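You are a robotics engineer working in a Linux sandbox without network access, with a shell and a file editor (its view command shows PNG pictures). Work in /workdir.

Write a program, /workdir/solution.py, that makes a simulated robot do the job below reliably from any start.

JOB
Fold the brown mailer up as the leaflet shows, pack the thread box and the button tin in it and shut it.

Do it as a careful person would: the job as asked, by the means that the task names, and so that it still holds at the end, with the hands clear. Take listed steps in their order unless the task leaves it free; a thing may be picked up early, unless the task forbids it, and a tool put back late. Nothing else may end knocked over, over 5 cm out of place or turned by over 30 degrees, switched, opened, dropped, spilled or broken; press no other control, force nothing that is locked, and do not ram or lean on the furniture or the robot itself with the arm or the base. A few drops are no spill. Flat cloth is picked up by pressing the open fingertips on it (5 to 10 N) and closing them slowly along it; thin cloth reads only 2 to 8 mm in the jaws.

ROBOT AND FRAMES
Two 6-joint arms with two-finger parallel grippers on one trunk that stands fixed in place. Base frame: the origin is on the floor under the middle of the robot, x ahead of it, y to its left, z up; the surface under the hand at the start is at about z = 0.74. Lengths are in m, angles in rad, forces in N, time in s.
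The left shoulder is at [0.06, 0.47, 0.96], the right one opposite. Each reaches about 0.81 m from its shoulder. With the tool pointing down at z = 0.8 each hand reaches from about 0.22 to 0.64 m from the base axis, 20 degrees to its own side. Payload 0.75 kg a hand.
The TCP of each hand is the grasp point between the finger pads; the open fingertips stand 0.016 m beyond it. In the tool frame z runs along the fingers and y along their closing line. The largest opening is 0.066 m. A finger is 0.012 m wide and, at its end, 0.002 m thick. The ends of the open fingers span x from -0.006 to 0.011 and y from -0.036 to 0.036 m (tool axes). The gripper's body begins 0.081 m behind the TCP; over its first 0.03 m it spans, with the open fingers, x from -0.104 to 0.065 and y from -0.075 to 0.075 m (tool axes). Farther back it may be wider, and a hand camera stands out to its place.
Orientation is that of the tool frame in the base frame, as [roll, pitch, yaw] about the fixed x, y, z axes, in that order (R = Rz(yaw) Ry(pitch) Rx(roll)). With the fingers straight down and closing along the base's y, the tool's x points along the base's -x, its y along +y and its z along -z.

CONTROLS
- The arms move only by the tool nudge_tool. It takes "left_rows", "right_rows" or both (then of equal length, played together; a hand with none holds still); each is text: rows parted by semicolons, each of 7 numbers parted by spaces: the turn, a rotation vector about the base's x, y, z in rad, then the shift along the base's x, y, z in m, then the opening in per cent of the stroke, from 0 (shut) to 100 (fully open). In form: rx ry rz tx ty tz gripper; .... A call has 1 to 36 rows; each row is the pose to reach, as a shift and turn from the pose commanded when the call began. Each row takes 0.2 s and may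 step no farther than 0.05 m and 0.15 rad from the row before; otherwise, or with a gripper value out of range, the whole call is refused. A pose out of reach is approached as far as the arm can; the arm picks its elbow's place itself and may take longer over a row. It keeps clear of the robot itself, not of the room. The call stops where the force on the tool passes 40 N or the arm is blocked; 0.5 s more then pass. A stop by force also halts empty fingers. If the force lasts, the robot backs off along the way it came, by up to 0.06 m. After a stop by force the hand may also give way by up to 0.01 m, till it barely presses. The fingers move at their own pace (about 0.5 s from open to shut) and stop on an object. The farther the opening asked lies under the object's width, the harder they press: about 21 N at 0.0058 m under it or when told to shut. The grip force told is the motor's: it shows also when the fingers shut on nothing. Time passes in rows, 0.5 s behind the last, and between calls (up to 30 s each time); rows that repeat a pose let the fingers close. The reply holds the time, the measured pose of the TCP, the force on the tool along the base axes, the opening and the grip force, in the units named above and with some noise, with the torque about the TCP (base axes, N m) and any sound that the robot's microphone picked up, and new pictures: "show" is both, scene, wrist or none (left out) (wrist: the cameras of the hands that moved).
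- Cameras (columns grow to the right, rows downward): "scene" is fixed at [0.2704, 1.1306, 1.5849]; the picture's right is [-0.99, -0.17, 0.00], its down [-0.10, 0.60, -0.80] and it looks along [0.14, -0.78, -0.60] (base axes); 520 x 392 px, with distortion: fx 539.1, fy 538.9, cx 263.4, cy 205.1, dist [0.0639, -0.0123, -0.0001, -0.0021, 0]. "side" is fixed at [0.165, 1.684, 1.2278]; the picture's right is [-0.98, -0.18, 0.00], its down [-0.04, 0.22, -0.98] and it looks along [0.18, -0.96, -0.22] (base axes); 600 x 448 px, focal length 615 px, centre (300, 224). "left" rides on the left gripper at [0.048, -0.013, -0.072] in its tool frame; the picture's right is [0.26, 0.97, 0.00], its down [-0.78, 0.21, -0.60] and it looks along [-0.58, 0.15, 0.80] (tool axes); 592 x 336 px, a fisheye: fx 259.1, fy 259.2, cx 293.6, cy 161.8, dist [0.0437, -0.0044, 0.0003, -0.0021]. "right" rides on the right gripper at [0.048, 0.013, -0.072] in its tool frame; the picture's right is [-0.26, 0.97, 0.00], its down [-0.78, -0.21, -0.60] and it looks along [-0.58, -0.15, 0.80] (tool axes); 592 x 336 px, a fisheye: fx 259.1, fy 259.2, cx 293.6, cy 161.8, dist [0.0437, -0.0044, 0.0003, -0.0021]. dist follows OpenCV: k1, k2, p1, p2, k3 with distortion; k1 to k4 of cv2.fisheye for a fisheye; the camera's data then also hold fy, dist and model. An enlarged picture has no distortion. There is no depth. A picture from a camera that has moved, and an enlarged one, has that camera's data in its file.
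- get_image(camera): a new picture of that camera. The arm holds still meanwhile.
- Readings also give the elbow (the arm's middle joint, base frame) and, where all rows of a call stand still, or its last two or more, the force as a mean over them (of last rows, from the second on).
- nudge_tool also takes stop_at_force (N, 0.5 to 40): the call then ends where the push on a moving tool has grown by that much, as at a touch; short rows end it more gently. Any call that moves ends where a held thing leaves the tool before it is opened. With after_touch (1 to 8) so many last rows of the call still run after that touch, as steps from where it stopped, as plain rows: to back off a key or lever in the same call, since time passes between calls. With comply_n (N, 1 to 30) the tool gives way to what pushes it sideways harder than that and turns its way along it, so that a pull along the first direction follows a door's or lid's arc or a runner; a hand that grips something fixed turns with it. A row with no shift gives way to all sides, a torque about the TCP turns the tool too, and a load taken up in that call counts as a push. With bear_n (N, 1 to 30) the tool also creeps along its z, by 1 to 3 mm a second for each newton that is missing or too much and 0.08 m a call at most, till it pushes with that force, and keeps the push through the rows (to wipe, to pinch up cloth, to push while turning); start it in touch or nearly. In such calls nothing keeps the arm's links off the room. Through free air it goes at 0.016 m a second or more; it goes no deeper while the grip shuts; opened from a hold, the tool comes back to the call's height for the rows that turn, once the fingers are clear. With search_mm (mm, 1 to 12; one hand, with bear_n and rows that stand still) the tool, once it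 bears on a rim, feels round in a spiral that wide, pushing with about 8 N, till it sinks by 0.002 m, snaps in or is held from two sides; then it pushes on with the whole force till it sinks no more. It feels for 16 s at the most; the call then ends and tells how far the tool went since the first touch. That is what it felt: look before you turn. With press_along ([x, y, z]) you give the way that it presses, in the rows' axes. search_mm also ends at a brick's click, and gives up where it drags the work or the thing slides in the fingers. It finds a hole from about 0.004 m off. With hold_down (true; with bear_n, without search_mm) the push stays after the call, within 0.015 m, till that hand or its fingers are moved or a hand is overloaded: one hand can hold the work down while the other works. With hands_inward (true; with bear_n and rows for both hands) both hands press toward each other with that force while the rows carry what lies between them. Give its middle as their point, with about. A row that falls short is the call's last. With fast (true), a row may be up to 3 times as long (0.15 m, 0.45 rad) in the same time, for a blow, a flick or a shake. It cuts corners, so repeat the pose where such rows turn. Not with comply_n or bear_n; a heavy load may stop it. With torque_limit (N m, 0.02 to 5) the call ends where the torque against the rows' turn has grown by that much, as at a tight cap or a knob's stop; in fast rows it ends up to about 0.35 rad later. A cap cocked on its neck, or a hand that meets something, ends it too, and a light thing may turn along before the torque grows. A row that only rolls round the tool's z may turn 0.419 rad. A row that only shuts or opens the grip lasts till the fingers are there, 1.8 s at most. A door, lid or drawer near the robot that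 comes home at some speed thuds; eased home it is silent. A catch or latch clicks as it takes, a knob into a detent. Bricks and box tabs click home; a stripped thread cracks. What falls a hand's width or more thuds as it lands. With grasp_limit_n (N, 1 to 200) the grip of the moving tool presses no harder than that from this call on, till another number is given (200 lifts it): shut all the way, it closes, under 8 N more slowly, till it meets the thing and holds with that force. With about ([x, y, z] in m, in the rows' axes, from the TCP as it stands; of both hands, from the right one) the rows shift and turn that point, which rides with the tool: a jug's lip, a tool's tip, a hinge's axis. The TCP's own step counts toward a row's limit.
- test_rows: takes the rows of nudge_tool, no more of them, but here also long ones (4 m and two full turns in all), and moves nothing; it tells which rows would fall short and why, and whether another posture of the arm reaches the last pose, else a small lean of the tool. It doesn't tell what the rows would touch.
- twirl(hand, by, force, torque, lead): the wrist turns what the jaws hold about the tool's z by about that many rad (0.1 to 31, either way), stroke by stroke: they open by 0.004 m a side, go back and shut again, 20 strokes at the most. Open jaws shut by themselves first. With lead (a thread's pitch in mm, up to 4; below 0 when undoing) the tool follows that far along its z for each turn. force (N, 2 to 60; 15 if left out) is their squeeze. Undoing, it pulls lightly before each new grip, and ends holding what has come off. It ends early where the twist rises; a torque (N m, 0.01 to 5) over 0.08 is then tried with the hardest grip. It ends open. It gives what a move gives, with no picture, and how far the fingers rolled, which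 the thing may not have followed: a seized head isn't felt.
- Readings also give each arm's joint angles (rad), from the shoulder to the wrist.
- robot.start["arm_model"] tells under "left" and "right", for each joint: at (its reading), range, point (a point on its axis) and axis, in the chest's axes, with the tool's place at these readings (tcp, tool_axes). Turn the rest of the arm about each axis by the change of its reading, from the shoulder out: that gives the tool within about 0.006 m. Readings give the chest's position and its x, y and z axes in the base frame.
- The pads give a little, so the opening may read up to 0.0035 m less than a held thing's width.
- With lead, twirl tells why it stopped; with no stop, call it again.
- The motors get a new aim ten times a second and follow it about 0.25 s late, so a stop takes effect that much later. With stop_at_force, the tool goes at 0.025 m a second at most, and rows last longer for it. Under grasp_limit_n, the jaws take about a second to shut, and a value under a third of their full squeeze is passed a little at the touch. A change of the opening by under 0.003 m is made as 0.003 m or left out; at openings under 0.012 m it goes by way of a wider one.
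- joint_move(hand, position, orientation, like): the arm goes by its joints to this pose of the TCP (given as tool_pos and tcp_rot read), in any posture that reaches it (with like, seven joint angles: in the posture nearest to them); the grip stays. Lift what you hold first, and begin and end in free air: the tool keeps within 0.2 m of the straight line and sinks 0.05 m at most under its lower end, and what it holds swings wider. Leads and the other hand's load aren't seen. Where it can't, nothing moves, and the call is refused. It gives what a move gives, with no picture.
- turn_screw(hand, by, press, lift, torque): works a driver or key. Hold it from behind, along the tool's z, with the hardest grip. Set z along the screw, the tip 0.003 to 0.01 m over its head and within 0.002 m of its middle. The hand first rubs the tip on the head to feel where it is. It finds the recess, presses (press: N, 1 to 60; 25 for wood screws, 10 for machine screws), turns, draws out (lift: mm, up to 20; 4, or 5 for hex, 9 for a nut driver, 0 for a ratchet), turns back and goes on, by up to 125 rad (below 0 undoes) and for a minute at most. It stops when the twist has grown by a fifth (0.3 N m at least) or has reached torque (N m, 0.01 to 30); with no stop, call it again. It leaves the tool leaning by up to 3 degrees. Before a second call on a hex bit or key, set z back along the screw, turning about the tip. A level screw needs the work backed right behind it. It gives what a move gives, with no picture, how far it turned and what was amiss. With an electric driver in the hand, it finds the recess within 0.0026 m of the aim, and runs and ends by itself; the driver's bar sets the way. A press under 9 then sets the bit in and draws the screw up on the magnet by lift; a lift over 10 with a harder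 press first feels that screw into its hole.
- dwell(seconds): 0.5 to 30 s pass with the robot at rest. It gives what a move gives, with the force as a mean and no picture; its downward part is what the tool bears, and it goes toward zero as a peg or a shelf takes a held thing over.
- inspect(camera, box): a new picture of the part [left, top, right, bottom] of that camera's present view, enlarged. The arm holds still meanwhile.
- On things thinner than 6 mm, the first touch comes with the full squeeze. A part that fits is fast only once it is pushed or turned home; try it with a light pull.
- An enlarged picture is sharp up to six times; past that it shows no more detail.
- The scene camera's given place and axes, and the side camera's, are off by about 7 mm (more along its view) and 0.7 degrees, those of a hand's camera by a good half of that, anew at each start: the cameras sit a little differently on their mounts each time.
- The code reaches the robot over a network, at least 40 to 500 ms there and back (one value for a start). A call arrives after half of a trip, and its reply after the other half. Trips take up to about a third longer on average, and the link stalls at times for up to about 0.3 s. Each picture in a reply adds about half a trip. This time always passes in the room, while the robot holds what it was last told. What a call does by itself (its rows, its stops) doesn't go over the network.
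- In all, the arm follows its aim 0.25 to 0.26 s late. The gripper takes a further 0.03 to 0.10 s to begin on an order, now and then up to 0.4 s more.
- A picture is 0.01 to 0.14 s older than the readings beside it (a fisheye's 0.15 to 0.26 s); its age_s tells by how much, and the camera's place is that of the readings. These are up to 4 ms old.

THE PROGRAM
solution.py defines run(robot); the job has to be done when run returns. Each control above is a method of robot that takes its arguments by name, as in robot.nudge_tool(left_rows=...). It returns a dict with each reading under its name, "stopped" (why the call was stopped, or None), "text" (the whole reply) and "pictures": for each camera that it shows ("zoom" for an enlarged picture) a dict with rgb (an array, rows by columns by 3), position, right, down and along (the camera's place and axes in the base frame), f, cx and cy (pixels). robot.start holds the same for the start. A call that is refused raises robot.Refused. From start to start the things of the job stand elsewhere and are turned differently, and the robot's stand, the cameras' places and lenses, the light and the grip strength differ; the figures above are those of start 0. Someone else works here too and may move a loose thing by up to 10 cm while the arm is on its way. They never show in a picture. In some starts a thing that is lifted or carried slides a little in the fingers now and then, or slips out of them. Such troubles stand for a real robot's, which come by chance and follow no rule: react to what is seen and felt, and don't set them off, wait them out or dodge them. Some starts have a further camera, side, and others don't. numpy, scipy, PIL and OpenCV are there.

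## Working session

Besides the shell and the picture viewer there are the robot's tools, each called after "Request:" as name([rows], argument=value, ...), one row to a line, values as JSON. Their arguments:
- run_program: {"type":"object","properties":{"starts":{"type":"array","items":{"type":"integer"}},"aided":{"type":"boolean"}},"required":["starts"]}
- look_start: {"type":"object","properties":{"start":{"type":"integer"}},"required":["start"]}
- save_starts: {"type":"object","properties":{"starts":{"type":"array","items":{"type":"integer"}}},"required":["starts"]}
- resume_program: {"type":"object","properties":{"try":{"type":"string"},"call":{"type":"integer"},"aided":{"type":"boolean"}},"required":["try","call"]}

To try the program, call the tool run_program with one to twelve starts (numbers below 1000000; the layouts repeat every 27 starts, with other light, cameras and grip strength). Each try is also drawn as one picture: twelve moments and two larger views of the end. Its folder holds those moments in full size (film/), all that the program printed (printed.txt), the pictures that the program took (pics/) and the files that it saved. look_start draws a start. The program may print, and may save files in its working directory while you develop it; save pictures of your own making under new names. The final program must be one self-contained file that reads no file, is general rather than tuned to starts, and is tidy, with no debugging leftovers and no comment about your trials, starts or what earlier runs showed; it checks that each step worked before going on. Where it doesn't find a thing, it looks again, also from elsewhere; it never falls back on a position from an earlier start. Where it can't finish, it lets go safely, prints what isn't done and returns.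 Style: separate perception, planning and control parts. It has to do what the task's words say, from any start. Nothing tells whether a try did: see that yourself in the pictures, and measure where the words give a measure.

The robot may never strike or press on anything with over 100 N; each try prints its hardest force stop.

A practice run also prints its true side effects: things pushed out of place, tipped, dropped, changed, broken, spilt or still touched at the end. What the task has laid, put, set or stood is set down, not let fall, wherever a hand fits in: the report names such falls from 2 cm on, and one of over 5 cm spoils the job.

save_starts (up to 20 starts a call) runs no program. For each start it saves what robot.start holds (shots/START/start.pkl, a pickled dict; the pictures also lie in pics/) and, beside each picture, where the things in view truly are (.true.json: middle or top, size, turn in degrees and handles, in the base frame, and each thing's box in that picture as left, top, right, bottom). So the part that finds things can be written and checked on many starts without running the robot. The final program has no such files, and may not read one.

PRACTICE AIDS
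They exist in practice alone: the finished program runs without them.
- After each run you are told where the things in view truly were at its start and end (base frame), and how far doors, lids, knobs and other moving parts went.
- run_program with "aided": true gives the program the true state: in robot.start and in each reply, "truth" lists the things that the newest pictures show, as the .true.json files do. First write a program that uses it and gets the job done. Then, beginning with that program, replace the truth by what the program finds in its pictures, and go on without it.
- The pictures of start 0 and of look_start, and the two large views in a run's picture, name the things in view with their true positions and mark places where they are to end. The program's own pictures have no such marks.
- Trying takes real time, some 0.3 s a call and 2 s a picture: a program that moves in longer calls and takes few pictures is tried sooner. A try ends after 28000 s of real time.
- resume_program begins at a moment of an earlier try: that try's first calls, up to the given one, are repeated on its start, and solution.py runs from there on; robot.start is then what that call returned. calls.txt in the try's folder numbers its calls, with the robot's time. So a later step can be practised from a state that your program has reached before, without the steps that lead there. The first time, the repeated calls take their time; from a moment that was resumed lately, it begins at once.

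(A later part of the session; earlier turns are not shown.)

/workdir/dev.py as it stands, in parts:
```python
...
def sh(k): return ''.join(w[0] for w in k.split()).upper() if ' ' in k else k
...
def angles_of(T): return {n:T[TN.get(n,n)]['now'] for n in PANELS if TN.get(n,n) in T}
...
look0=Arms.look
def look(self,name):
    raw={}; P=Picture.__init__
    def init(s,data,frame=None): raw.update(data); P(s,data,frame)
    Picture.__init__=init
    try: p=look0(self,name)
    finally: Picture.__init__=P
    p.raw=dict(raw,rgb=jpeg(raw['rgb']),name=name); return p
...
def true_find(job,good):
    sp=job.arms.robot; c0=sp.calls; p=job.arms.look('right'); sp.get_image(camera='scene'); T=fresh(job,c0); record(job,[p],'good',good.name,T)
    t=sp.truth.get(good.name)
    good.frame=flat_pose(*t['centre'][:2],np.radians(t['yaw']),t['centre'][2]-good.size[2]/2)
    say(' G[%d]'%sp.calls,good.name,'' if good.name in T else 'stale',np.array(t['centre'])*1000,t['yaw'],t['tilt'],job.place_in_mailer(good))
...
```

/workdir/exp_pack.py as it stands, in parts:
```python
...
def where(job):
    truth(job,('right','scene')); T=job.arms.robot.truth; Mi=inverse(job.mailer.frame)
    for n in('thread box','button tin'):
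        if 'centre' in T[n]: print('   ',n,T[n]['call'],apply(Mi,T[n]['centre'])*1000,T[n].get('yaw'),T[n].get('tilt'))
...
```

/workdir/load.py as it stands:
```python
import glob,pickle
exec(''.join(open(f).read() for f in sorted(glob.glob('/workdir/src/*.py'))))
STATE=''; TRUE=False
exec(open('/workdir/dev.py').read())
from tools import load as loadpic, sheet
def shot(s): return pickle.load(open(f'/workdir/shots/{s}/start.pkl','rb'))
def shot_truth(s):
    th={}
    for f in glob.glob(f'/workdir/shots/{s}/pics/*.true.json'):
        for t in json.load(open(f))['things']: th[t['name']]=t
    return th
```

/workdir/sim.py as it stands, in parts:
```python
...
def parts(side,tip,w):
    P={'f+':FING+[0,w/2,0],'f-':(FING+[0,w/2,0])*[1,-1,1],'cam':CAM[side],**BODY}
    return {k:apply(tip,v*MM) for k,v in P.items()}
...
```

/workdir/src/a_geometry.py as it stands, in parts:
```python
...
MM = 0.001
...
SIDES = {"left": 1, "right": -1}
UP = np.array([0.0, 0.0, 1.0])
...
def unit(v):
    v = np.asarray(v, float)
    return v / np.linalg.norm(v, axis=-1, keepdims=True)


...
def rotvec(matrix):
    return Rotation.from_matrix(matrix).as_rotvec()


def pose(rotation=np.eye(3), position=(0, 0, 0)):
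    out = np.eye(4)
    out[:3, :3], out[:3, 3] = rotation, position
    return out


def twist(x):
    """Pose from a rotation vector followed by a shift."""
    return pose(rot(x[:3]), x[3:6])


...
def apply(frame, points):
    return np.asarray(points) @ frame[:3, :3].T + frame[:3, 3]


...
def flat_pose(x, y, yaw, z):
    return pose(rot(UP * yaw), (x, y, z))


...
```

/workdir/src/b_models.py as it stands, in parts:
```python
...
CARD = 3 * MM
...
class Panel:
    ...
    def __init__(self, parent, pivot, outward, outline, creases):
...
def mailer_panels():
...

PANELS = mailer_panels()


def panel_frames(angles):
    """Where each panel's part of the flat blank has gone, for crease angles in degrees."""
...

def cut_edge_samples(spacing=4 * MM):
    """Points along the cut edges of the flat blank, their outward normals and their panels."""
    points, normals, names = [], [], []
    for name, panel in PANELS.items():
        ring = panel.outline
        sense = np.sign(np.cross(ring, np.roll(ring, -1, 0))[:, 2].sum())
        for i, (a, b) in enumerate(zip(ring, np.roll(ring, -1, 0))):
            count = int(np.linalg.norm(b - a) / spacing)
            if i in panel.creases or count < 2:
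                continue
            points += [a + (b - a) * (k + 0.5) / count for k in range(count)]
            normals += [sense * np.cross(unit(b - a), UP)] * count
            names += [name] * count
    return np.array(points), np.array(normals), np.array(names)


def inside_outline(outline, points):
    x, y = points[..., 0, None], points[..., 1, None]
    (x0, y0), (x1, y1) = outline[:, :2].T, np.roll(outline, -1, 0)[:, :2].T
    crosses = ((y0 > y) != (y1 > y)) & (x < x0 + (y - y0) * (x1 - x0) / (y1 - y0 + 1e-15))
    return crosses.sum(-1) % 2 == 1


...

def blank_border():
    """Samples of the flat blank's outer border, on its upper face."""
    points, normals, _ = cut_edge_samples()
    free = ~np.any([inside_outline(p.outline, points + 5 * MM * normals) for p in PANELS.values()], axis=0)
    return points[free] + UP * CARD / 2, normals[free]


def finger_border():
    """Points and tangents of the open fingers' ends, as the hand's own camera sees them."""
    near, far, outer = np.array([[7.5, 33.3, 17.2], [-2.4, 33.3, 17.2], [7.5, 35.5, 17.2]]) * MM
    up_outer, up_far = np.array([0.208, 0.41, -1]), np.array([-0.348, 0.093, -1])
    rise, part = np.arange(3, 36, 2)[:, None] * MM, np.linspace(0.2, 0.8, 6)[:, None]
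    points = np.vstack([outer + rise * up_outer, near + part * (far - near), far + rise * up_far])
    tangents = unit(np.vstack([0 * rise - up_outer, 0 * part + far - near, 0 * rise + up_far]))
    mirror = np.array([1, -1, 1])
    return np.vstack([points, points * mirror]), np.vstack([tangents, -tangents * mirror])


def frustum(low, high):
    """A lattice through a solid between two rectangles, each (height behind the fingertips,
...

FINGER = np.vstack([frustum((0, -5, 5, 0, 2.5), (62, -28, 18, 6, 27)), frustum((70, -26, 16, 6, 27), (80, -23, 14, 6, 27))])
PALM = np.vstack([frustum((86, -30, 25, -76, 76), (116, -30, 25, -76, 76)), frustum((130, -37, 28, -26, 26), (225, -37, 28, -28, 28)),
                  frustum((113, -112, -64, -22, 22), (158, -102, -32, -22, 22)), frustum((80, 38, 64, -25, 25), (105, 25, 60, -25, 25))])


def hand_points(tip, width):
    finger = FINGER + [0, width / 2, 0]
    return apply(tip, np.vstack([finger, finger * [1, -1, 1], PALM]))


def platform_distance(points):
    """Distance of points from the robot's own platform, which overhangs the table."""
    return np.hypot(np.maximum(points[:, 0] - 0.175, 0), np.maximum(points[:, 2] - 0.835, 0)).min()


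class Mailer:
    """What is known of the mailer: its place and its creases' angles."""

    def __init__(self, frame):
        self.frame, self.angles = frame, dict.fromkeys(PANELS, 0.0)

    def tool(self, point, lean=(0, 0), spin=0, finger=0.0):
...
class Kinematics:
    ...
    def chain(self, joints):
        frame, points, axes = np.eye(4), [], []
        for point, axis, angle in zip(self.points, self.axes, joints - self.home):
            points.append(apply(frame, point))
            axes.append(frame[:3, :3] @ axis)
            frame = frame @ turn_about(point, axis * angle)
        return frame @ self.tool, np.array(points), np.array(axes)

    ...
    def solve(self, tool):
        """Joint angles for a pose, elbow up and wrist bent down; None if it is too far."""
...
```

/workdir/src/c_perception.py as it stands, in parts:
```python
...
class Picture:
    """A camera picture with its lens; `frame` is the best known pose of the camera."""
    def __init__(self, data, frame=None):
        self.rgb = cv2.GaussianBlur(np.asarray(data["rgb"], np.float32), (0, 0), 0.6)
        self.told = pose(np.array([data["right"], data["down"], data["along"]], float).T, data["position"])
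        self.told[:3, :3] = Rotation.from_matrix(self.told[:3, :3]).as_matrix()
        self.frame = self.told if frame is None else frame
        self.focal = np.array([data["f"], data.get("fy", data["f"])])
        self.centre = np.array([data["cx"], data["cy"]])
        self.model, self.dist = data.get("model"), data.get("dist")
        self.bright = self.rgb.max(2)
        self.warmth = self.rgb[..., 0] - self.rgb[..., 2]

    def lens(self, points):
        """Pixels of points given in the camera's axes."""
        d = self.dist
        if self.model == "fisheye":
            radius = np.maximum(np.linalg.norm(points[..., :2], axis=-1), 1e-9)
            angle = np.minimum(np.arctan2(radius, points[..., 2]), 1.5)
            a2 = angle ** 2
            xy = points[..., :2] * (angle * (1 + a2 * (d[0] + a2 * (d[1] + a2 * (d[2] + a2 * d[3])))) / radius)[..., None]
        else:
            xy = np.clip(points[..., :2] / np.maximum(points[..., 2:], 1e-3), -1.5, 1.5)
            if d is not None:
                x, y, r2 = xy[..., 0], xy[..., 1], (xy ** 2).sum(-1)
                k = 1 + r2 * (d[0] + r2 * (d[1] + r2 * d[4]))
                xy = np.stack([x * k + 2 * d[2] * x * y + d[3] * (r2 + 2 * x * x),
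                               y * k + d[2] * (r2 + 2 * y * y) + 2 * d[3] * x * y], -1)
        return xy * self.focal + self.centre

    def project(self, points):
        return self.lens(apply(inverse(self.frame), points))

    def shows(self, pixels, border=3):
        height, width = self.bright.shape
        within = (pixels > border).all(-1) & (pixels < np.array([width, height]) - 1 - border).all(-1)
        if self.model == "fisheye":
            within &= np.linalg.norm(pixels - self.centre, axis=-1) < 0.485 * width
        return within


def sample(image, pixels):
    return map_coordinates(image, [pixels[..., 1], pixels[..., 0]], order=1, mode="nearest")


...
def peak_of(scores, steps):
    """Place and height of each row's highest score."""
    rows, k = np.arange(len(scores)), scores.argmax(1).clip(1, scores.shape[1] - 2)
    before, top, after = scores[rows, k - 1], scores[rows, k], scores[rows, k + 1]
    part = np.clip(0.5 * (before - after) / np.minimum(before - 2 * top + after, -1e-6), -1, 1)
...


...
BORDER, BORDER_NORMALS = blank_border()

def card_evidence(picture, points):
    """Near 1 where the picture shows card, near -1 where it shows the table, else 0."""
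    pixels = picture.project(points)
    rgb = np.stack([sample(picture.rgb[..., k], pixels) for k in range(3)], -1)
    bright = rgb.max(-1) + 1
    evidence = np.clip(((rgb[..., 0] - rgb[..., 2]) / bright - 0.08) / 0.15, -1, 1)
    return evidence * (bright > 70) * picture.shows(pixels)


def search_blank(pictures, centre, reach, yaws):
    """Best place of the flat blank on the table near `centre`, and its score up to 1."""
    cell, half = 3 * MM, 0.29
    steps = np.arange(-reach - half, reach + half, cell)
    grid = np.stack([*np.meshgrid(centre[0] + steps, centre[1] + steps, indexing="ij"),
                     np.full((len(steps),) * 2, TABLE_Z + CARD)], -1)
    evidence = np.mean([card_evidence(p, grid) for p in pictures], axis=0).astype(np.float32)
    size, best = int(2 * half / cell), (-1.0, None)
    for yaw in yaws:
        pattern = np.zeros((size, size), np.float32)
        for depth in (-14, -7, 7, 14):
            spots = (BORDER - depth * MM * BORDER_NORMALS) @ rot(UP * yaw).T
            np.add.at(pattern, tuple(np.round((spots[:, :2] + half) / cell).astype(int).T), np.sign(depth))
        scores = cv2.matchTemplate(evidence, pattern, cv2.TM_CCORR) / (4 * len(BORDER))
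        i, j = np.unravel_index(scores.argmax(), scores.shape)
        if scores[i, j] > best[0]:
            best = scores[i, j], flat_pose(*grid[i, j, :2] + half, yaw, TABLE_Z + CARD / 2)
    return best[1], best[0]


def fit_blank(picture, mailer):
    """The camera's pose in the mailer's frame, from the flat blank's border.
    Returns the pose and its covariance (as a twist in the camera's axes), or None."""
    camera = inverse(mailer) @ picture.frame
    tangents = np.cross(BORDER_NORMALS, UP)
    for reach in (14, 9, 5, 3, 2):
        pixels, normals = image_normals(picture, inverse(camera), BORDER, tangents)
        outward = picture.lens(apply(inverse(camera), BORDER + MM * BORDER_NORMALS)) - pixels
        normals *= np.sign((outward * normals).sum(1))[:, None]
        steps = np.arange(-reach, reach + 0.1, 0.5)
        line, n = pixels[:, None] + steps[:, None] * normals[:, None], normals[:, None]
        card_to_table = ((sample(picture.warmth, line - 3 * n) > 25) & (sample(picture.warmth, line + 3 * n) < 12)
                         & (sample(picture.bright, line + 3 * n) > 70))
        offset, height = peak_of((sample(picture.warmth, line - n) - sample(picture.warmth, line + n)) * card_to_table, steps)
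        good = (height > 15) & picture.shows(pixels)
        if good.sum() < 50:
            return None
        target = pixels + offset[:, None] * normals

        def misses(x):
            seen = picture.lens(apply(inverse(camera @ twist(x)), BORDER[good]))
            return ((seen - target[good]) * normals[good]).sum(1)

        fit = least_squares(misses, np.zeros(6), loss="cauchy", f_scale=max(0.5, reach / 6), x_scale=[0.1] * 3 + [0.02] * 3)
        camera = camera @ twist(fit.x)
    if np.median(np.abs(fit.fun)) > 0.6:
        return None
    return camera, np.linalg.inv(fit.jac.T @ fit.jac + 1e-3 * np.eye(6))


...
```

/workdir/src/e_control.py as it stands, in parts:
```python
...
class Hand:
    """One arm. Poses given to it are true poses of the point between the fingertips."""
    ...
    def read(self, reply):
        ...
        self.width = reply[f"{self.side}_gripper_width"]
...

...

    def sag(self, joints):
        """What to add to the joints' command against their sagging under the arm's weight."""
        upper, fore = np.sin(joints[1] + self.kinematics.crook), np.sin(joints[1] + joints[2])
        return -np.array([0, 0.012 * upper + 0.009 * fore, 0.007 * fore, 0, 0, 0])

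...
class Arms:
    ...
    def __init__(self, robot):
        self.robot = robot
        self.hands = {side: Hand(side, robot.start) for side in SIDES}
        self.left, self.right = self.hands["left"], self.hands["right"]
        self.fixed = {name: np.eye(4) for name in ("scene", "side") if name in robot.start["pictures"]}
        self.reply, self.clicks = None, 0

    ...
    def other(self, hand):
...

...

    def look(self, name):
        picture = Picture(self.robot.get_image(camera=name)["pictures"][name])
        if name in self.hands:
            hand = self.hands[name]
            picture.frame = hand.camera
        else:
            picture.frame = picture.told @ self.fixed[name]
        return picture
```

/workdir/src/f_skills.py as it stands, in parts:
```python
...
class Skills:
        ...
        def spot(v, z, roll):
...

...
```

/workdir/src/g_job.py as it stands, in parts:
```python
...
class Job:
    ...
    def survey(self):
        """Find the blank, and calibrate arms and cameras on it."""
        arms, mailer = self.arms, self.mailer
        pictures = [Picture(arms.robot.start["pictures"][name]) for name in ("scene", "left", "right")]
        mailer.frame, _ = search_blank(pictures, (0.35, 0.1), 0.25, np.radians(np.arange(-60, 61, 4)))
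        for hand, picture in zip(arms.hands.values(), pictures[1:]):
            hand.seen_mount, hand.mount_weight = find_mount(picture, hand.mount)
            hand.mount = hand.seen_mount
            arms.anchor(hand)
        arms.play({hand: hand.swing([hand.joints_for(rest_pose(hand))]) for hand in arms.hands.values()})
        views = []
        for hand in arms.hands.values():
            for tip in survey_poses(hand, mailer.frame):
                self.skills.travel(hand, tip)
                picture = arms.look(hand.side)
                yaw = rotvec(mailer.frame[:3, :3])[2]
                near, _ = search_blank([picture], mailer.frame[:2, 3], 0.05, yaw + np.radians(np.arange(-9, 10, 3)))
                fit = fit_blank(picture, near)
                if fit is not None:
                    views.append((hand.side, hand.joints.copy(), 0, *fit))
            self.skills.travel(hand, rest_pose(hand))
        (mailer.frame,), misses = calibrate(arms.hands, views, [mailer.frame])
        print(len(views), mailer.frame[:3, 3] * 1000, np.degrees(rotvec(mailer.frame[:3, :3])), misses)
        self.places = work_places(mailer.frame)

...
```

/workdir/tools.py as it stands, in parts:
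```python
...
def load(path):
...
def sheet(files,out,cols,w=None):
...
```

View /workdir/runs/059_start20/film.png

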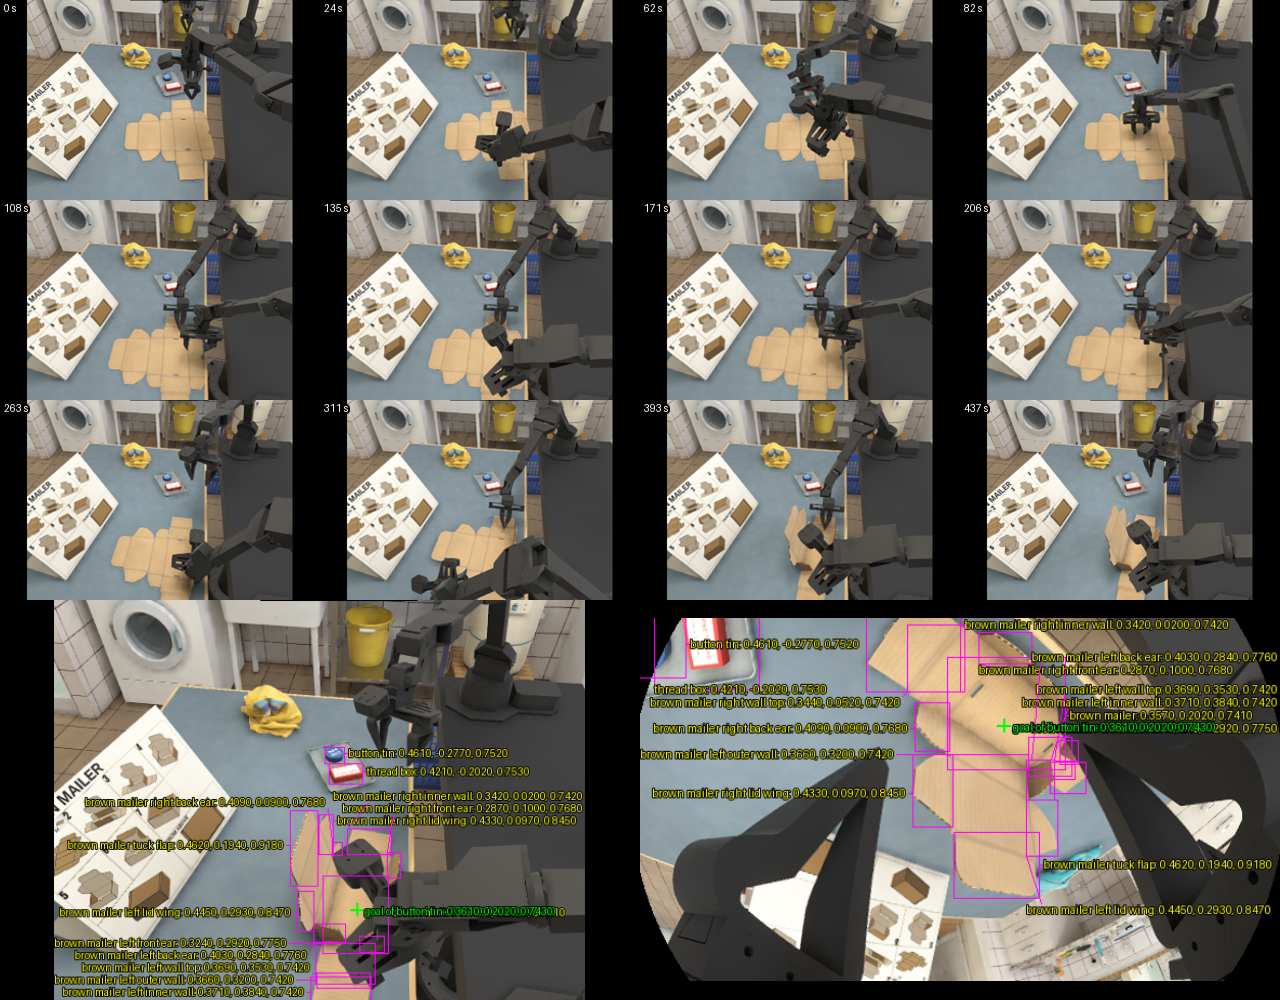

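```bash
cd /workdir; cat > ob.py <<'E'
from load import *
def run_dirs(pat): return sorted(glob.glob('/workdir/runs/'+pat))
def obs(d): return pickle.load(open(d+'/obs.pkl','rb'))
def raw_rgb(raw): return cv2.imdecode(np.frombuffer(raw['rgb'],np.uint8),1)
def pic(raw,frame): return Picture(dict(raw,rgb=raw_rgb(raw)),frame)
E
cat > t.py <<'E'
from ob import *
O=obs('runs/059_start20'); ims=[]
for k,o in enumerate(O): print(k,o['call'],o['changed'],[r['name'] for r,_ in o['pics']],o['holder'],end='; ')
for k,j in ((1,0),(1,1),(6,0),(11,0),(13,0),(16,1)): ims.append(raw_rgb(O[k]['pics'][j][0]))
sheet(ims,'v/a.png',2)
E
python3 t.py
```

```text
0 32 () ['left', 'right'] None; 1 45 () ['left', 'right'] None; 2 52 () ['left'] right; 3 67 ('front',) ['left'] right; 4 83 ('front',) ['left'] right; 5 101 ('front',) ['left'] right; 6 111 ('front',) ['left'] right; 7 118 ('front',) ['left', 'right'] None; 8 127 () ['right'] left; 9 132 () ['right'] left; 10 140 ('front',) ['left', 'right'] None; 11 150 () ['left'] right; 12 174 ('back', 'front') ['left'] right; 13 181 ('back',) ['left'] right; 14 194 ('left back ear', 'back') ['left'] right; 15 205 ('left front ear', 'front') ['left'] right; 16 212 ('front',) ['left', 'right'] None; 
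```

View /workdir/v/a.png

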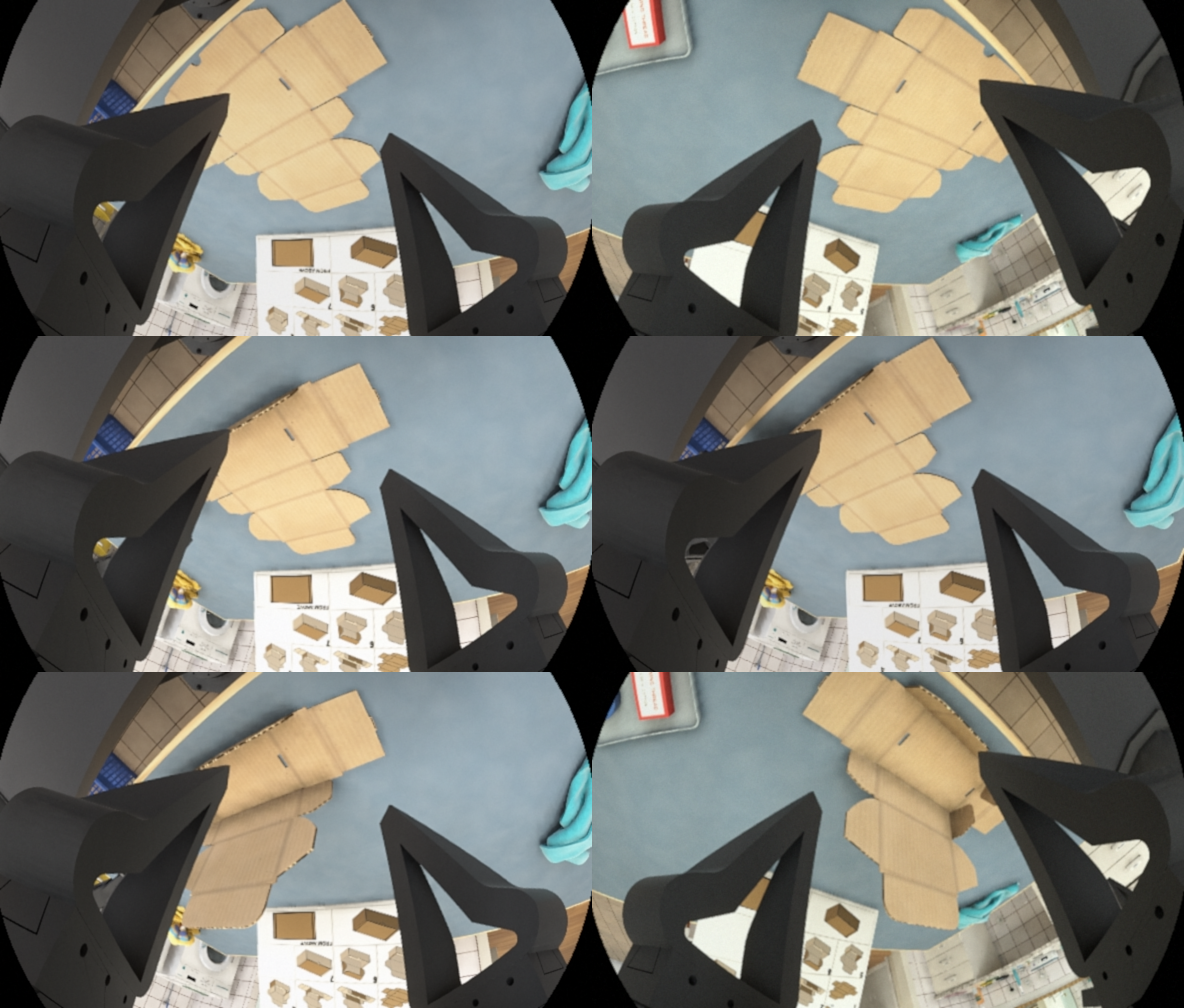

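```bash
cd /workdir
cat > t.py <<'E'
from ob import *
for s in range(0,27,2):
    st=shot(s); t=shot_truth(s)['brown mailer']; M=flat_pose(*t['centre'][:2],np.radians(t['yaw']+90),.7415); out=[]
    for c in('left','right'):
        p=Picture(st['pictures'][c]); med=lambda px:np.median(np.stack([sample(p.rgb[...,k],px) for k in range(3)],-1)[p.shows(px)],0)
        a=p.project(apply(M,BORDER-.02*BORDER_NORMALS)); b=p.project(apply(M,BORDER+.03*BORDER_NORMALS))
        a=a[sample(p.warmth,a)>20]; b=b[(sample(p.bright,b)>95)&(sample(p.warmth,b)<15)]
        f=p.bright[200:330,40:100] if c=='left' else p.bright[200:330,490:550]
        out+=[med(a).round(),med(b).round(),np.percentile(f,[50,80]).round()]
    print(s,*out)
E
python3 t.py 2>&1 | grep -v Warn
```

```text
  return _methods._mean(a, axis=axis, dtype=dtype,
  ret = um.true_divide(
0 [224. 192. 145.] [140. 152. 157.] [ 49. 136.] [242. 203. 153.] [150. 163. 171.] [ 51. 189.]
2 [254. 227. 177.] [165. 186. 198.] [ 67. 180.] [251. 220. 165.] [159. 176. 181.] [52. 78.]
4 [206. 168. 122.] [118. 129. 134.] [47. 51.] [253. 214. 158.] [161. 172. 175.] [54. 71.]
6 [221. 182. 124.] [135. 148. 144.] [ 47. 112.] [209. 178. 125.] [126. 142. 141.] [ 38. 180.]
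8 [235. 205. 158.] [146. 166. 176.] [43. 47.] [nan nan nan] [nan nan nan] [ 49. 103.]
10 [205. 179. 138.] [128. 147. 159.] [42. 92.] [222. 201. 159.] [140. 162. 171.] [52. 82.]
12 [225. 181. 132.] [137. 147. 150.] [ 62. 116.] [184. 150. 104.] [123. 135. 136.] [50. 74.]
14 [188. 161. 119.] [125. 144. 152.] [43. 57.] [235. 196. 145.] [152. 160. 161.] [45. 67.]
16 [229. 226. 182.] [148. 187. 208.] [59. 80.] [246. 217. 165.] [162. 179. 186.] [52. 76.]
18 [254. 235. 177.] [168. 188. 191.] [65. 77.] [239. 205. 150.] [149. 160. 158.] [56. 70.]
20 [238. 213. 166.] [160. 177. 186.] [50. 63.] [237. 212. 160.] [158. 178. 182.] [48. 52.]
22 [227. 193. 149.] [140. 158. 169.] [47. 79.] [240. 208. 164.] [157. 173. 186.] [50. 63.]
24 [220. 182. 136.] [135. 147. 152.] [53. 59.] [214. 179. 134.] [134. 148. 157.] [53. 87.]
26 [251. 230. 177.] [170. 192. 198.] [53. 60.] [225. 189. 135.] [135. 150. 151.] [42. 93.]
```

```bash
cd /workdir; python3 - <<'E'
p='src/b_models.py'; s=open(p).read()
old=s[s.index('def cut_edge_samples'):s.index('def inside_outline')]
new='''def rim_samples(panel, spacing=4 * MM):
    """Points along a panel's outline, their outward normals, and whether they lie on a cut edge."""
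    ring, points, normals, cut = panel.outline, [], [], []
    sense = np.sign(np.cross(ring, np.roll(ring, -1, 0))[:, 2].sum())
    for i, (a, b) in enumerate(zip(ring, np.roll(ring, -1, 0))):
        count = max(1, int(np.linalg.norm(b - a) / spacing))
        points += [a + (b - a) * (k + 0.5) / count for k in range(count)]
        normals += [sense * np.cross(unit(b - a), UP)] * count
        cut += [i not in panel.creases and count > 1] * count
    return np.array(points), np.array(normals), np.array(cut)


RIM, RIM_NORMALS, RIM_CUT = (np.concatenate(parts) for parts in zip(*map(rim_samples, PANELS.values())))
RIM_PANEL = np.repeat(np.arange(len(PANELS)), [len(rim_samples(panel)[0]) for panel in PANELS.values()])


'''
s=s.replace(old,new)
old=s[s.index('def blank_border'):s.index('def finger_border')]
new='''def blank_border():
    """Samples of the flat blank's outer border, on its upper face."""
    free = RIM_CUT & ~np.any([inside_outline(p.outline, RIM + 5 * MM * RIM_NORMALS) for p in PANELS.values()], axis=0)
    return RIM[free] + UP * CARD / 2, RIM_NORMALS[free]


'''
s=s.replace(old,new)
s=s.replace('''    def __init__(self, frame):
        self.frame, self.angles = frame, dict.fromkeys(PANELS, 0.0)
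''','''    def __init__(self, frame, angles=None):
        self.frame, self.angles = frame, dict(angles or dict.fromkeys(CREASES, 0.0))

    def varied(self, change):
        """The mailer shifted along its x and y in mm, then turned and with each crease folded on in degrees."""
        frame = self.frame @ flat_pose(change[0] * MM, change[1] * MM, np.radians(change[2]), 0)
        return Mailer(frame, {name: self.angles[name] + more for name, more in zip(CREASES, change[3:])})

    def points(self, flat, panels):
        """Where points of the flat blank are now; `panels` numbers the panel of each."""
        frames = (self.frame @ np.array(list(panel_frames(self.angles).values())))[panels]
        return (frames[:, :3, :3] @ flat[..., None])[..., 0] + frames[:, :3, 3]
''')
s=s.replace('''PANELS = mailer_panels()
''','''PANELS = mailer_panels()
CREASES = list(PANELS)[1:]  # each is named for the panel that it turns
''')
open(p,'w').write(s)

p='src/c_perception.py'; s=open(p).read()
s=s.replace('''        self.warmth = self.rgb[..., 0] - self.rgb[..., 2]
''','''        self.warmth = self.rgb[..., 0] - self.rgb[..., 2]
        # Near 1 where the picture shows card, near -1 where it shows the table, 0 on the dark robot.
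        self.card = np.clip((self.warmth / (self.bright + 1) - 0.1) / 0.12, -1, 1) * np.clip((self.bright - 80) / 20, 0, 1)
''')
old=s[s.index('def card_evidence'):s.index('def search_blank')]
new='''def card_evidence(picture, points):
    pixels = picture.project(points)
    return sample(picture.card, pixels) * picture.shows(pixels)


'''
s=s.replace(old,new)
s=s.rstrip()+'''


FACES = RIM + np.array([-0.5, 0.5])[:, None, None] * CARD * UP  # the panels' rims on both faces of the card


def silhouette(picture, mailer):
    """The pixels of the panels' rims on both faces, and the mask of what the mailer covers."""
    pixels = picture.project(mailer.points(FACES, RIM_PANEL))
    mask = np.zeros(picture.card.shape, np.uint8)
    for face in np.round(16 * pixels).astype(np.int32):
        for ring in np.split(face, np.flatnonzero(np.diff(RIM_PANEL)) + 1):
            cv2.fillPoly(mask, [ring], 1, shift=4)
    return pixels, mask


def overlap(pictures, mailer):
    """How many more pixels of card than of table the mailer would cover."""
    return sum(cv2.mean(picture.card, mask)[0] * cv2.countNonZero(mask)
               for picture in pictures for mask in silhouette(picture, mailer)[1:])


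def match_overlap(pictures, mailer, changed, reach):
    """A coarse fit of the mailer's place, within `reach` mm, and of the changed creases."""
    axes = np.eye(3 + len(CREASES))
    creases = axes[[3 + CREASES.index(name) for name in changed]]

    def best(changes):
        return max(changes, key=lambda change: overlap(pictures, mailer.varied(change)) - 2 * np.abs(change).sum())

    shifts = np.arange(-(reach // 35), reach // 35 + 1) * 35
    change = best([x * axes[0] + y * axes[1] for x in shifts for y in shifts])
    for step in (16, 8, 4, 2):
        for name, axis in zip(changed, creases) if step > 4 else ():
            others = change * (1 - axis)
            change = best([others] + [others + (angle - mailer.angles[name]) * axis for angle in range(0, 111, 10)])
        for _ in range(2):
            for axis in (axes[0], axes[1], axes[2] / 2, *creases):
                change = best([change, change - step * axis, change + step * axis])
    return mailer.varied(change)


def outer_edges(picture, mailer):
    """Where the mailer's silhouette is expected: points of the flat blank, their panels, pixels and outward normals."""
    pixels, mask = silhouette(picture, mailer)
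    along = picture.project(mailer.points(FACES + 0.5 * MM * np.cross(RIM_NORMALS, UP), RIM_PANEL)) - pixels
    normals = unit(along[0, :, ::-1] * [-1, 1] + 1e-9)
    normals *= np.where(sample(mask, pixels.mean(0) + 4 * normals) < sample(mask, pixels.mean(0) - 4 * normals), 1, -1)[:, None]
    outer = (pixels * normals).sum(-1).argmax(0), np.arange(len(RIM))
    pixels = pixels[outer]
    free = picture.shows(pixels, 6) & (np.linalg.norm(along[0], axis=1) > 0.15)
    free &= np.all([sample(mask, pixels + gap * normals) == 0 for gap in (2, 4)], axis=0) & (sample(mask, pixels - 2 * normals) > 0)
    return FACES[outer][free], RIM_PANEL[free], pixels[free], normals[free]


def find_edges(picture, pixels, normals, reach):
    """How far along each normal card gives way to what lies behind it, whether it does, and whether the robot hides the spot."""
    steps = np.arange(-reach, reach + 0.1, 0.5)
    line, n = pixels[:, None] + steps[:, None] * normals[:, None], normals[:, None]
    plausible = (sample(picture.card, line - 2.5 * n) > 0.3) & (sample(picture.card, line + 2.5 * n) < -0.3)
    offset, height = peak_of((sample(picture.warmth, line - n) - sample(picture.warmth, line + n)) * plausible, steps)
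    hidden = np.max([sample(picture.bright, pixels + gap * normals) < 90 for gap in (-4, 4)], axis=0)
    return offset, height > 15, hidden


def match_edges(pictures, mailer, changed):
    """A fine fit of the mailer to the card's edges in the pictures; each camera may be a little off its pose.
    Returns the mailer and the share of its silhouette that the pictures bear out."""
    creases = [20 if name in changed else 3 if abs(mailer.angles[name]) > 2 else 0.5 for name in CREASES]
    spread = np.r_[30, 30, 10, creases, np.tile([0.002] * 3 + [0.0006] * 3, len(pictures))]
    size, cameras = 3 + len(CREASES), [picture.frame for picture in pictures]

    def posed(x):
        for picture, camera, slack in zip(pictures, cameras, (x * spread)[size:].reshape(-1, 6)):
            picture.frame = camera @ twist(slack)
        return mailer.varied((x * spread)[:size])

    def misses(x):
        now = posed(x)
        return np.concatenate([((picture.project(now.points(flat, panels)) - target) * normals).sum(1) / 1.2
                               for picture, (flat, panels, target, normals) in zip(pictures, matches)])

    x = np.zeros(len(spread))
    for reach in (10, 7, 4, 3, 2):
        now, matches, shown = posed(x), [], 0
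        for picture in pictures:
            flat, panels, pixels, normals = outer_edges(picture, now)
            offset, found, hidden = find_edges(picture, pixels, normals, reach)
            matches.append((flat[found], panels[found], (pixels + offset[:, None] * normals)[found], normals[found]))
            shown += (found | ~hidden).sum()
        miss = misses(x)
        slopes = np.array([misses(x + 0.001 * axis) - miss for axis in np.eye(len(x))]).T / 0.001
        step = np.zeros(len(x))
        for _ in range(6):
            weighted = slopes.T / (1 + ((miss + slopes @ step) / max(0.7, reach / 4)) ** 2)
            step = -np.linalg.solve(weighted @ slopes + np.eye(len(x)), weighted @ miss + x)
        x += step
    borne_out = (np.abs(misses(x)) < 1.2).sum() / max(shown, 60)
    return posed(x * (np.arange(len(x)) < size)), borne_out


def track(pictures, mailer, changed):
    """The mailer as the pictures show it, or None; it is sought ever farther from what is expected."""
    best = (None, 0.0)
    for reach in (None, 0, 140):
        guess = mailer if reach is None else match_overlap(pictures, mailer, changed, reach)
        best = max(best, match_edges(pictures, guess, changed), key=lambda fit: fit[1])
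        if reach is not None and best[1] > 0.7:
            break
    return best


'''
open(p,'w').write(s)
E
cat > trk.py <<'E'
# trk.py RUNPATTERN [from] [to] : offline tracker check against truth; draws v/a.png for the listed range with -d
from ob import *
import sys,time
def draw(p,m):
    im=np.clip(p.rgb,0,255).astype(np.uint8); im=cv2.resize(im,None,fx=1.5,fy=1.5,interpolation=cv2.INTER_CUBIC)
    for x,y in p.project(m.points(RIM,RIM_PANEL)): cv2.circle(im,(int(x*1.5+.75),int(y*1.5+.75)),0,(0,0,255),-1)
    f,pa,px,n=outer_edges(p,m); o,fd,hd=find_edges(p,px,n,2)
    for (x,y),a,b in zip(px,fd,hd): cv2.circle(im,(int(x*1.5+.75),int(y*1.5+.75)),1,(0,200,0) if a else (255,255,0) if b else (255,0,0),-1)
    return im[:,150:760]
def err(m,T):
    t=T.get('brown mailer'); s=''
    if t: s='d(%.1f %.1f %.1f)'%(*(m.frame[:2,3]-t['centre'][:2])*1000,np.degrees(rotvec(m.frame[:3,:3])[2])-t['yaw']-90)
    return s+' '+' '.join('%s=%.0f/%.0f'%(sh(n),m.angles[n],a) for n,a in angles_of(T).items() if abs(a-m.angles[n])>2.5)
if __name__=='__main__':
    a=[x for x in sys.argv if x[0]!='-']+[0,0,0]; ims=[]
    for d in run_dirs(a[1]):
        print(d[-14:])
        for k,o in enumerate(obs(d)):
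            if o['kind']!='mailer' or not int(a[2])<=k<=int(a[3] or 999): continue
            P=[pic(*x) for x in o['pics']]; t=time.time(); M=Mailer(o['frame'],{n:o['angles'][n] for n in CREASES})
            m,q=track(P,M,o['changed'])
            print(k,''.join(x[0]['name'][0] for x in o['pics']),'%.1fs q%.2f'%(time.time()-t,q),[sh(c) for c in o['changed']],err(m,o['truth']))
            if '-d' in sys.argv: ims+=[draw(p,m) for p in P]
    if ims: sheet(ims,'v/a.png',min(3,len(ims)) if len(ims)!=4 else 2)
E
python3 trk.py '059*'
```

```text
uns/059_start1
0 lr 0.5s q0.80 [] d(-1.5 2.4 0.5) 
1 lr 0.4s q0.96 [] d(0.2 1.9 0.2) 
2 l 0.2s q0.92 [] d(-0.6 1.2 -0.4) 
3 l 0.2s q0.93 ['front'] d(-0.9 0.7 -0.2) front=12/19
4 l 0.2s q0.93 ['front'] d(0.5 1.2 0.5) front=19/84
5 lr 0.5s q0.90 ['front'] d(1.4 -0.6 0.2) 
6 l 0.2s q0.92 [] d(-1.0 0.6 0.3) front=90/87
7 l 0.6s q0.61 ['back', 'front'] d(-0.1 2.0 0.2) front=78/84
8 l 0.5s q0.67 ['back'] d(2.3 0.3 1.1) back=88/84 lid=1/6 LW=0/7
9 l 0.6s q0.66 ['LBE', 'back'] d(-0.8 1.5 0.1) 
10 l 0.6s q0.65 ['LFE', 'front'] d(-1.1 1.5 0.0) 
11 lr 0.5s q0.77 ['front'] d(1.4 -0.9 0.3) LFE=90/86 LBE=93/90
ns/059_start20
0 lr 0.4s q0.80 [] d(0.3 -3.5 -0.1) 
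1 lr 0.4s q0.92 [] d(-0.1 -2.3 -0.4) 
2 l 0.2s q0.91 [] d(-1.0 -2.6 -0.9) 
3 l 0.2s q0.88 ['front'] d(-0.9 -2.3 0.0) 
4 l 0.2s q0.99 ['front'] d(-0.6 -2.9 -0.2) 
5 l 0.2s q0.98 ['front'] d(-0.8 -2.6 -0.4) 
6 l 0.2s q0.85 ['front'] d(0.8 -3.2 -0.7) front=78/82
7 lr 0.5s q0.93 ['front'] d(0.4 -1.9 -0.6) 
8 r 0.2s q0.95 [] d(-0.0 -1.7 -0.5) 
9 r 0.2s q0.85 [] d(0.5 -0.6 0.4) front=85/88
10 lr 0.5s q0.96 ['front'] d(0.8 -2.2 -0.4) 
11 l 0.2s q0.92 [] d(-0.2 -2.9 -0.5) front=90/87
12 l 0.3s q0.72 ['back', 'front'] d(-0.1 -3.6 -0.0) front=74/82
13 l 0.2s q0.78 ['back'] d(0.5 -2.4 0.5) back=87/84 lid=1/5 LW=1/14
14 l 0.3s q0.93 ['LBE', 'back'] d(-0.9 -2.7 0.1) 
15 l 0.3s q0.92 ['LFE', 'front'] d(-0.6 -2.6 -0.0) LFE=90/86
16 lr 0.5s q0.95 ['front'] d(-0.6 -1.6 -0.1) 
uns/059_start8
0 lr 0.4s q0.79 [] d(-5.3 1.9 0.0) 
1 lr 0.4s q0.99 [] d(-5.5 1.3 0.0) 
2 l 0.2s q1.00 [] d(-6.1 1.8 -0.7) 
```

```bash
cd /workdir; python3 trk.py '059_start1' 7 11 -d >/dev/null
```

```text
(no output)
```

View /workdir/v/a.png

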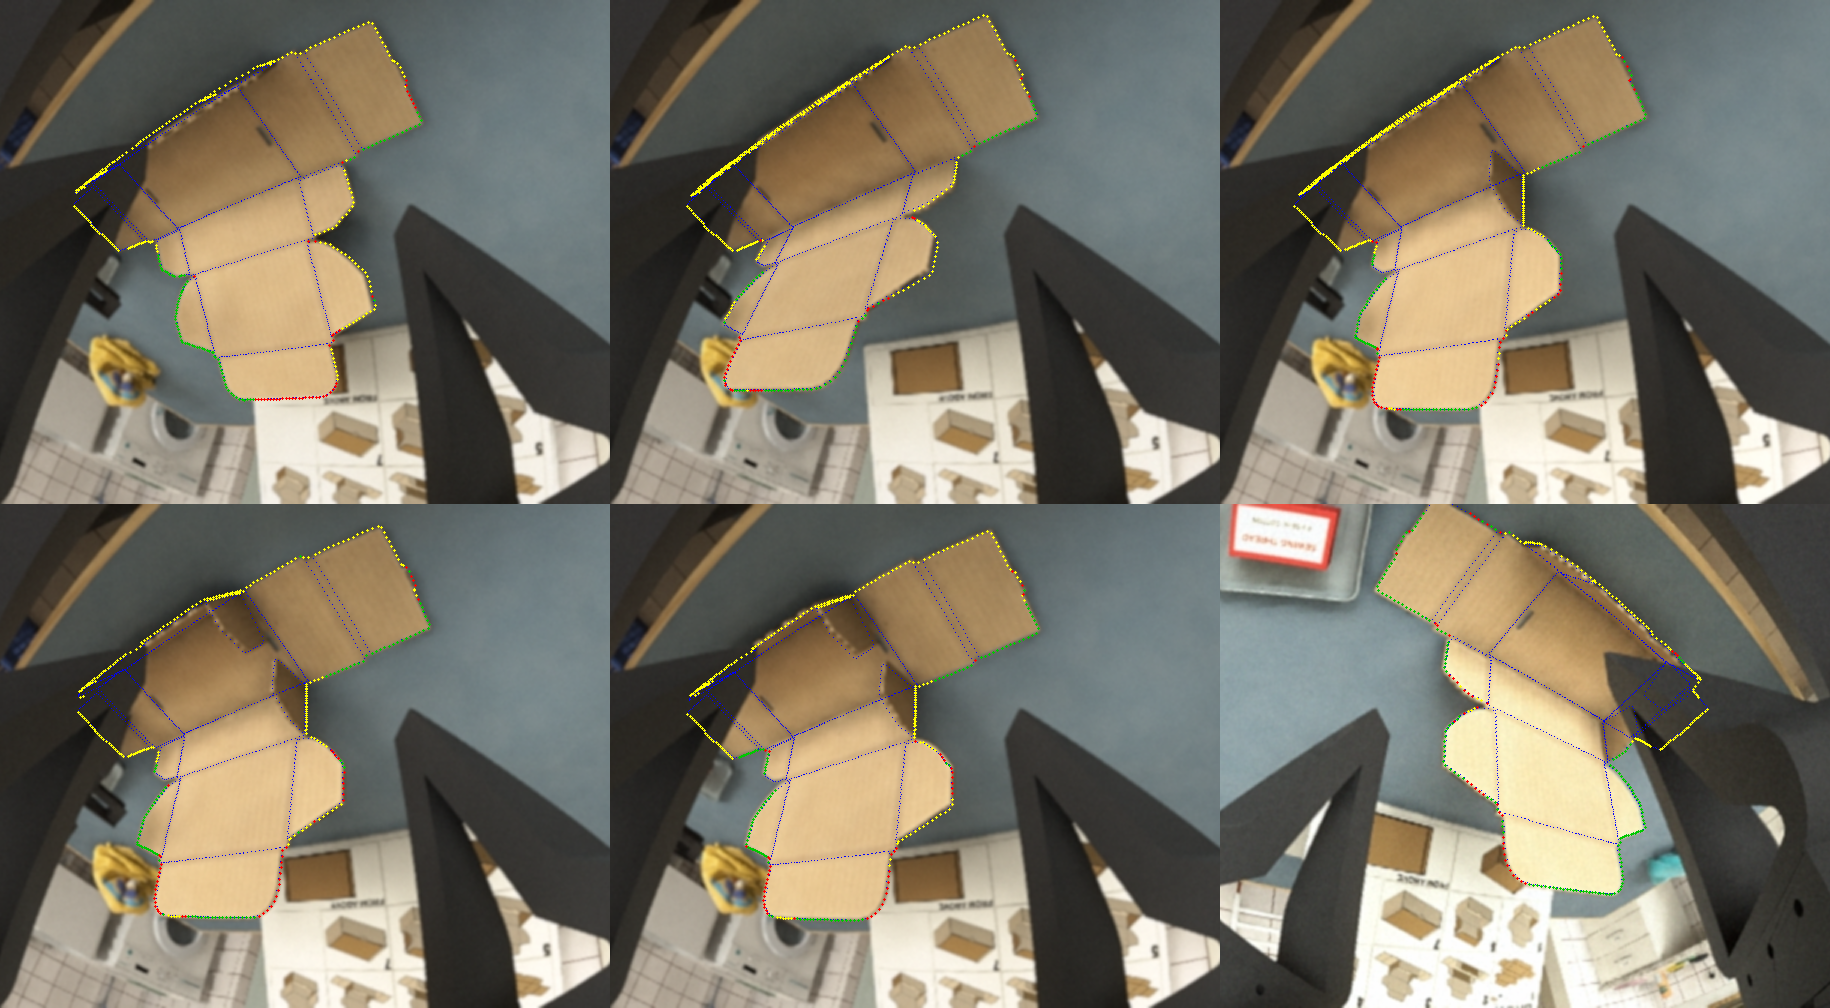

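```bash
cd /workdir; python3 - <<'E'
p='src/b_models.py'; s=open(p).read()
old=s[s.index('FINGER = np'):s.index('def platform_distance')]
new='''FINGER = np.vstack([frustum((0, -5, 5, 0, 2.5), (62, -28, 18, 6, 27)), frustum((70, -26, 16, 6, 27), (80, -23, 14, 6, 27))])
PALM = [frustum((86, -30, 25, -76, 76), (116, -30, 25, -76, 76)), frustum((130, -37, 28, -26, 26), (225, -37, 28, -28, 28)),
        frustum((113, -112, -64, -22, 22), (158, -102, -32, -22, 22)), frustum((80, 38, 64, -25, 25), (105, 25, 60, -25, 25))]


def hand_parts(tip, width):
    """Points of a hand's convex parts; the two fingers come first."""
    finger = FINGER + [0, width / 2, 0]
    return [apply(tip, part) for part in (finger, finger * [1, -1, 1], *PALM)]


def hand_points(tip, width):
    return np.vstack(hand_parts(tip, width))


'''
s=s.replace(old,new); open(p,'w').write(s)

p='src/c_perception.py'; s=open(p).read()
old=s[s.index('        # Near 1 where the picture shows card'):s.index('    def lens')]
new='''        self.tint = np.log((self.rgb[..., 0] + 5) / (self.rgb[..., 2] + 5))
        self.tint -= np.percentile(self.tint[self.bright > 70], 15)  # 0 on the bluish table, 0.2 on white, 0.55 on card
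        self.card = np.clip((self.tint - 0.33) / 0.1, -1, 1)
        self.hidden = np.zeros(self.card.shape, np.uint8)

    def hide(self, parts):
        """Disregard the dark pixels on and around these convex parts of the robot."""
        near = np.zeros_like(self.hidden)
        for part in parts:
            pixels = self.project(part[(part - self.frame[:3, 3]) @ self.frame[:3, 2] > 0])
            if len(pixels):
                cv2.fillConvexPoly(near, cv2.convexHull(pixels.astype(np.int32)), 1)
        dark = (self.bright < 105) & (self.card < 0.9)
        self.hidden |= cv2.dilate(cv2.dilate(near, np.ones((25, 25))) & dark, np.ones((7, 7)))
        self.card *= 1 - self.hidden

'''
s=s.replace(old,new)
s=s.replace('''    return sample(picture.card, pixels) * picture.shows(pixels)''','''    return sample(picture.card, pixels) * (sample(picture.bright, pixels) > 70) * picture.shows(pixels)''')
old=s[s.index('def find_edges'):s.index('def match_edges')]
new='''def find_edges(picture, pixels, normals, reach):
    """How far along each normal card gives way to what lies behind it, and whether it does."""
    steps = np.arange(-reach, reach + 0.1, 0.5)
    line, n = pixels[:, None] + steps[:, None] * normals[:, None], normals[:, None]
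    inside, outside = sample(picture.tint, line - 2.5 * n), sample(picture.tint, line + 2.5 * n)
    plausible = (inside > 0.33) & (outside < np.minimum(inside - 0.15, 0.35)) & (sample(picture.hidden, line) == 0)
    offset, height = peak_of((sample(picture.warmth, line - n) - sample(picture.warmth, line + n)) * plausible, steps)
    return offset, height > 7


'''
s=s.replace(old,new)
s=s.replace('''            offset, found, hidden = find_edges(picture, pixels, normals, reach)''','''            offset, found = find_edges(picture, pixels, normals, reach)''')
s=s.replace('''(found | ~hidden).sum()''','''len(found)''')
s=s.replace('''    free = picture.shows(pixels, 6) & (np.linalg.norm(along[0], axis=1) > 0.15)''','''    free = picture.shows(pixels, 6) & (sample(picture.hidden, pixels) == 0) & (np.linalg.norm(along[0], axis=1) > 0.15)''')
old=s[s.index("        steps = np.arange(-reach, reach + 0.1, 0.5)\n        line, n = pixels[:, None] + steps[:, None] * normals[:, None], normals[:, None]\n        card_to_table"):s.index("        if good.sum() < 50:")]
s=s.replace(old,'''        offset, good = find_edges(picture, pixels, normals, reach)
        good &= picture.shows(pixels)
''')
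open(p,'w').write(s)

p='src/e_control.py'; s=open(p).read()
old=s[s.index('    def look(self, name):'):]
new='''    def look(self, hand):
        picture = Picture(self.robot.get_image(camera=hand.side)["pictures"][hand.side], hand.camera)
        picture.hide(hand.parts()[:2] + self.other(hand).parts())
        return picture


'''
s=s.replace(old,new)
s=s.replace('''        self.fixed = {name: np.eye(4) for name in ("scene", "side") if name in robot.start["pictures"]}
''','')
s=s.replace('''    def sag(self, joints):''','''    def parts(self):
        """Points of the convex parts of hand and forearm, as they stand."""
        elbow, _, wrist = self.kinematics.chain(self.joints)[1][2:5]
        forearm = np.linspace(elbow, wrist, 6)[:, None] + 0.04 * np.vstack([np.eye(3), -np.eye(3)])
        return hand_parts(self.tip, self.width) + [forearm.reshape(-1, 3)]

    def sag(self, joints):''')
open(p,'w').write(s)
p='src/g_job.py'; s=open(p).read()
s=s.replace('arms.look(hand.side)','arms.look(hand)'); open(p,'w').write(s)
p='dev.py'; s=open(p).read()
s=s.replace("def look(self,name):\n","def look(self,hand):\n    name=hand.side\n").replace("p=look0(self,name)","p=look0(self,hand)").replace("job.arms.look('right')","job.arms.look(job.arms.right)")
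open(p,'w').write(s)
p='trk.py'; s=open(p).read()
s=s.replace("o,fd,hd=find_edges(p,px,n,2)","o,fd=find_edges(p,px,n,2); hd=fd&False").replace("P=[pic(*x) for x in o['pics']]","P=pics(o)")
s=s.replace("im=np.clip(p.rgb,0,255).astype(np.uint8);","im=np.clip(p.rgb+p.hidden[...,None]*[40,0,40],0,255).astype(np.uint8);")
open(p,'w').write(s)
E
cat >> ob.py <<'E'
HH={s:Hand(s,shot(20)) for s in SIDES}
def pics(o):
    out=[]
    for k,(j,w,off) in o['hands'].items(): HH[k].joints,HH[k].width,HH[k].offsets=j,w,off
    for raw,fr in o['pics']:
        p=pic(raw,fr); n=raw['name']; p.hide(HH[n].parts()[:2]+HH['left' if n=='right' else 'right'].parts()); out.append(p)
    return out
E
python3 trk.py '059_start1' 7 11 -d
```

```text
uns/059_start1
7 l 0.3s q0.91 ['back', 'front'] d(-0.7 2.2 0.1) 
8 l 0.2s q0.85 ['back'] d(0.2 1.1 0.4) back=88/84 lid=1/6 LW=0/7
9 l 0.3s q0.94 ['LBE', 'back'] d(-1.0 1.8 -0.1) LBE=86/90
10 l 0.3s q0.93 ['LFE', 'front'] d(-0.7 1.6 -0.0) 
11 lr 0.5s q0.90 ['front'] d(1.3 -0.2 0.2) LFE=89/86
```

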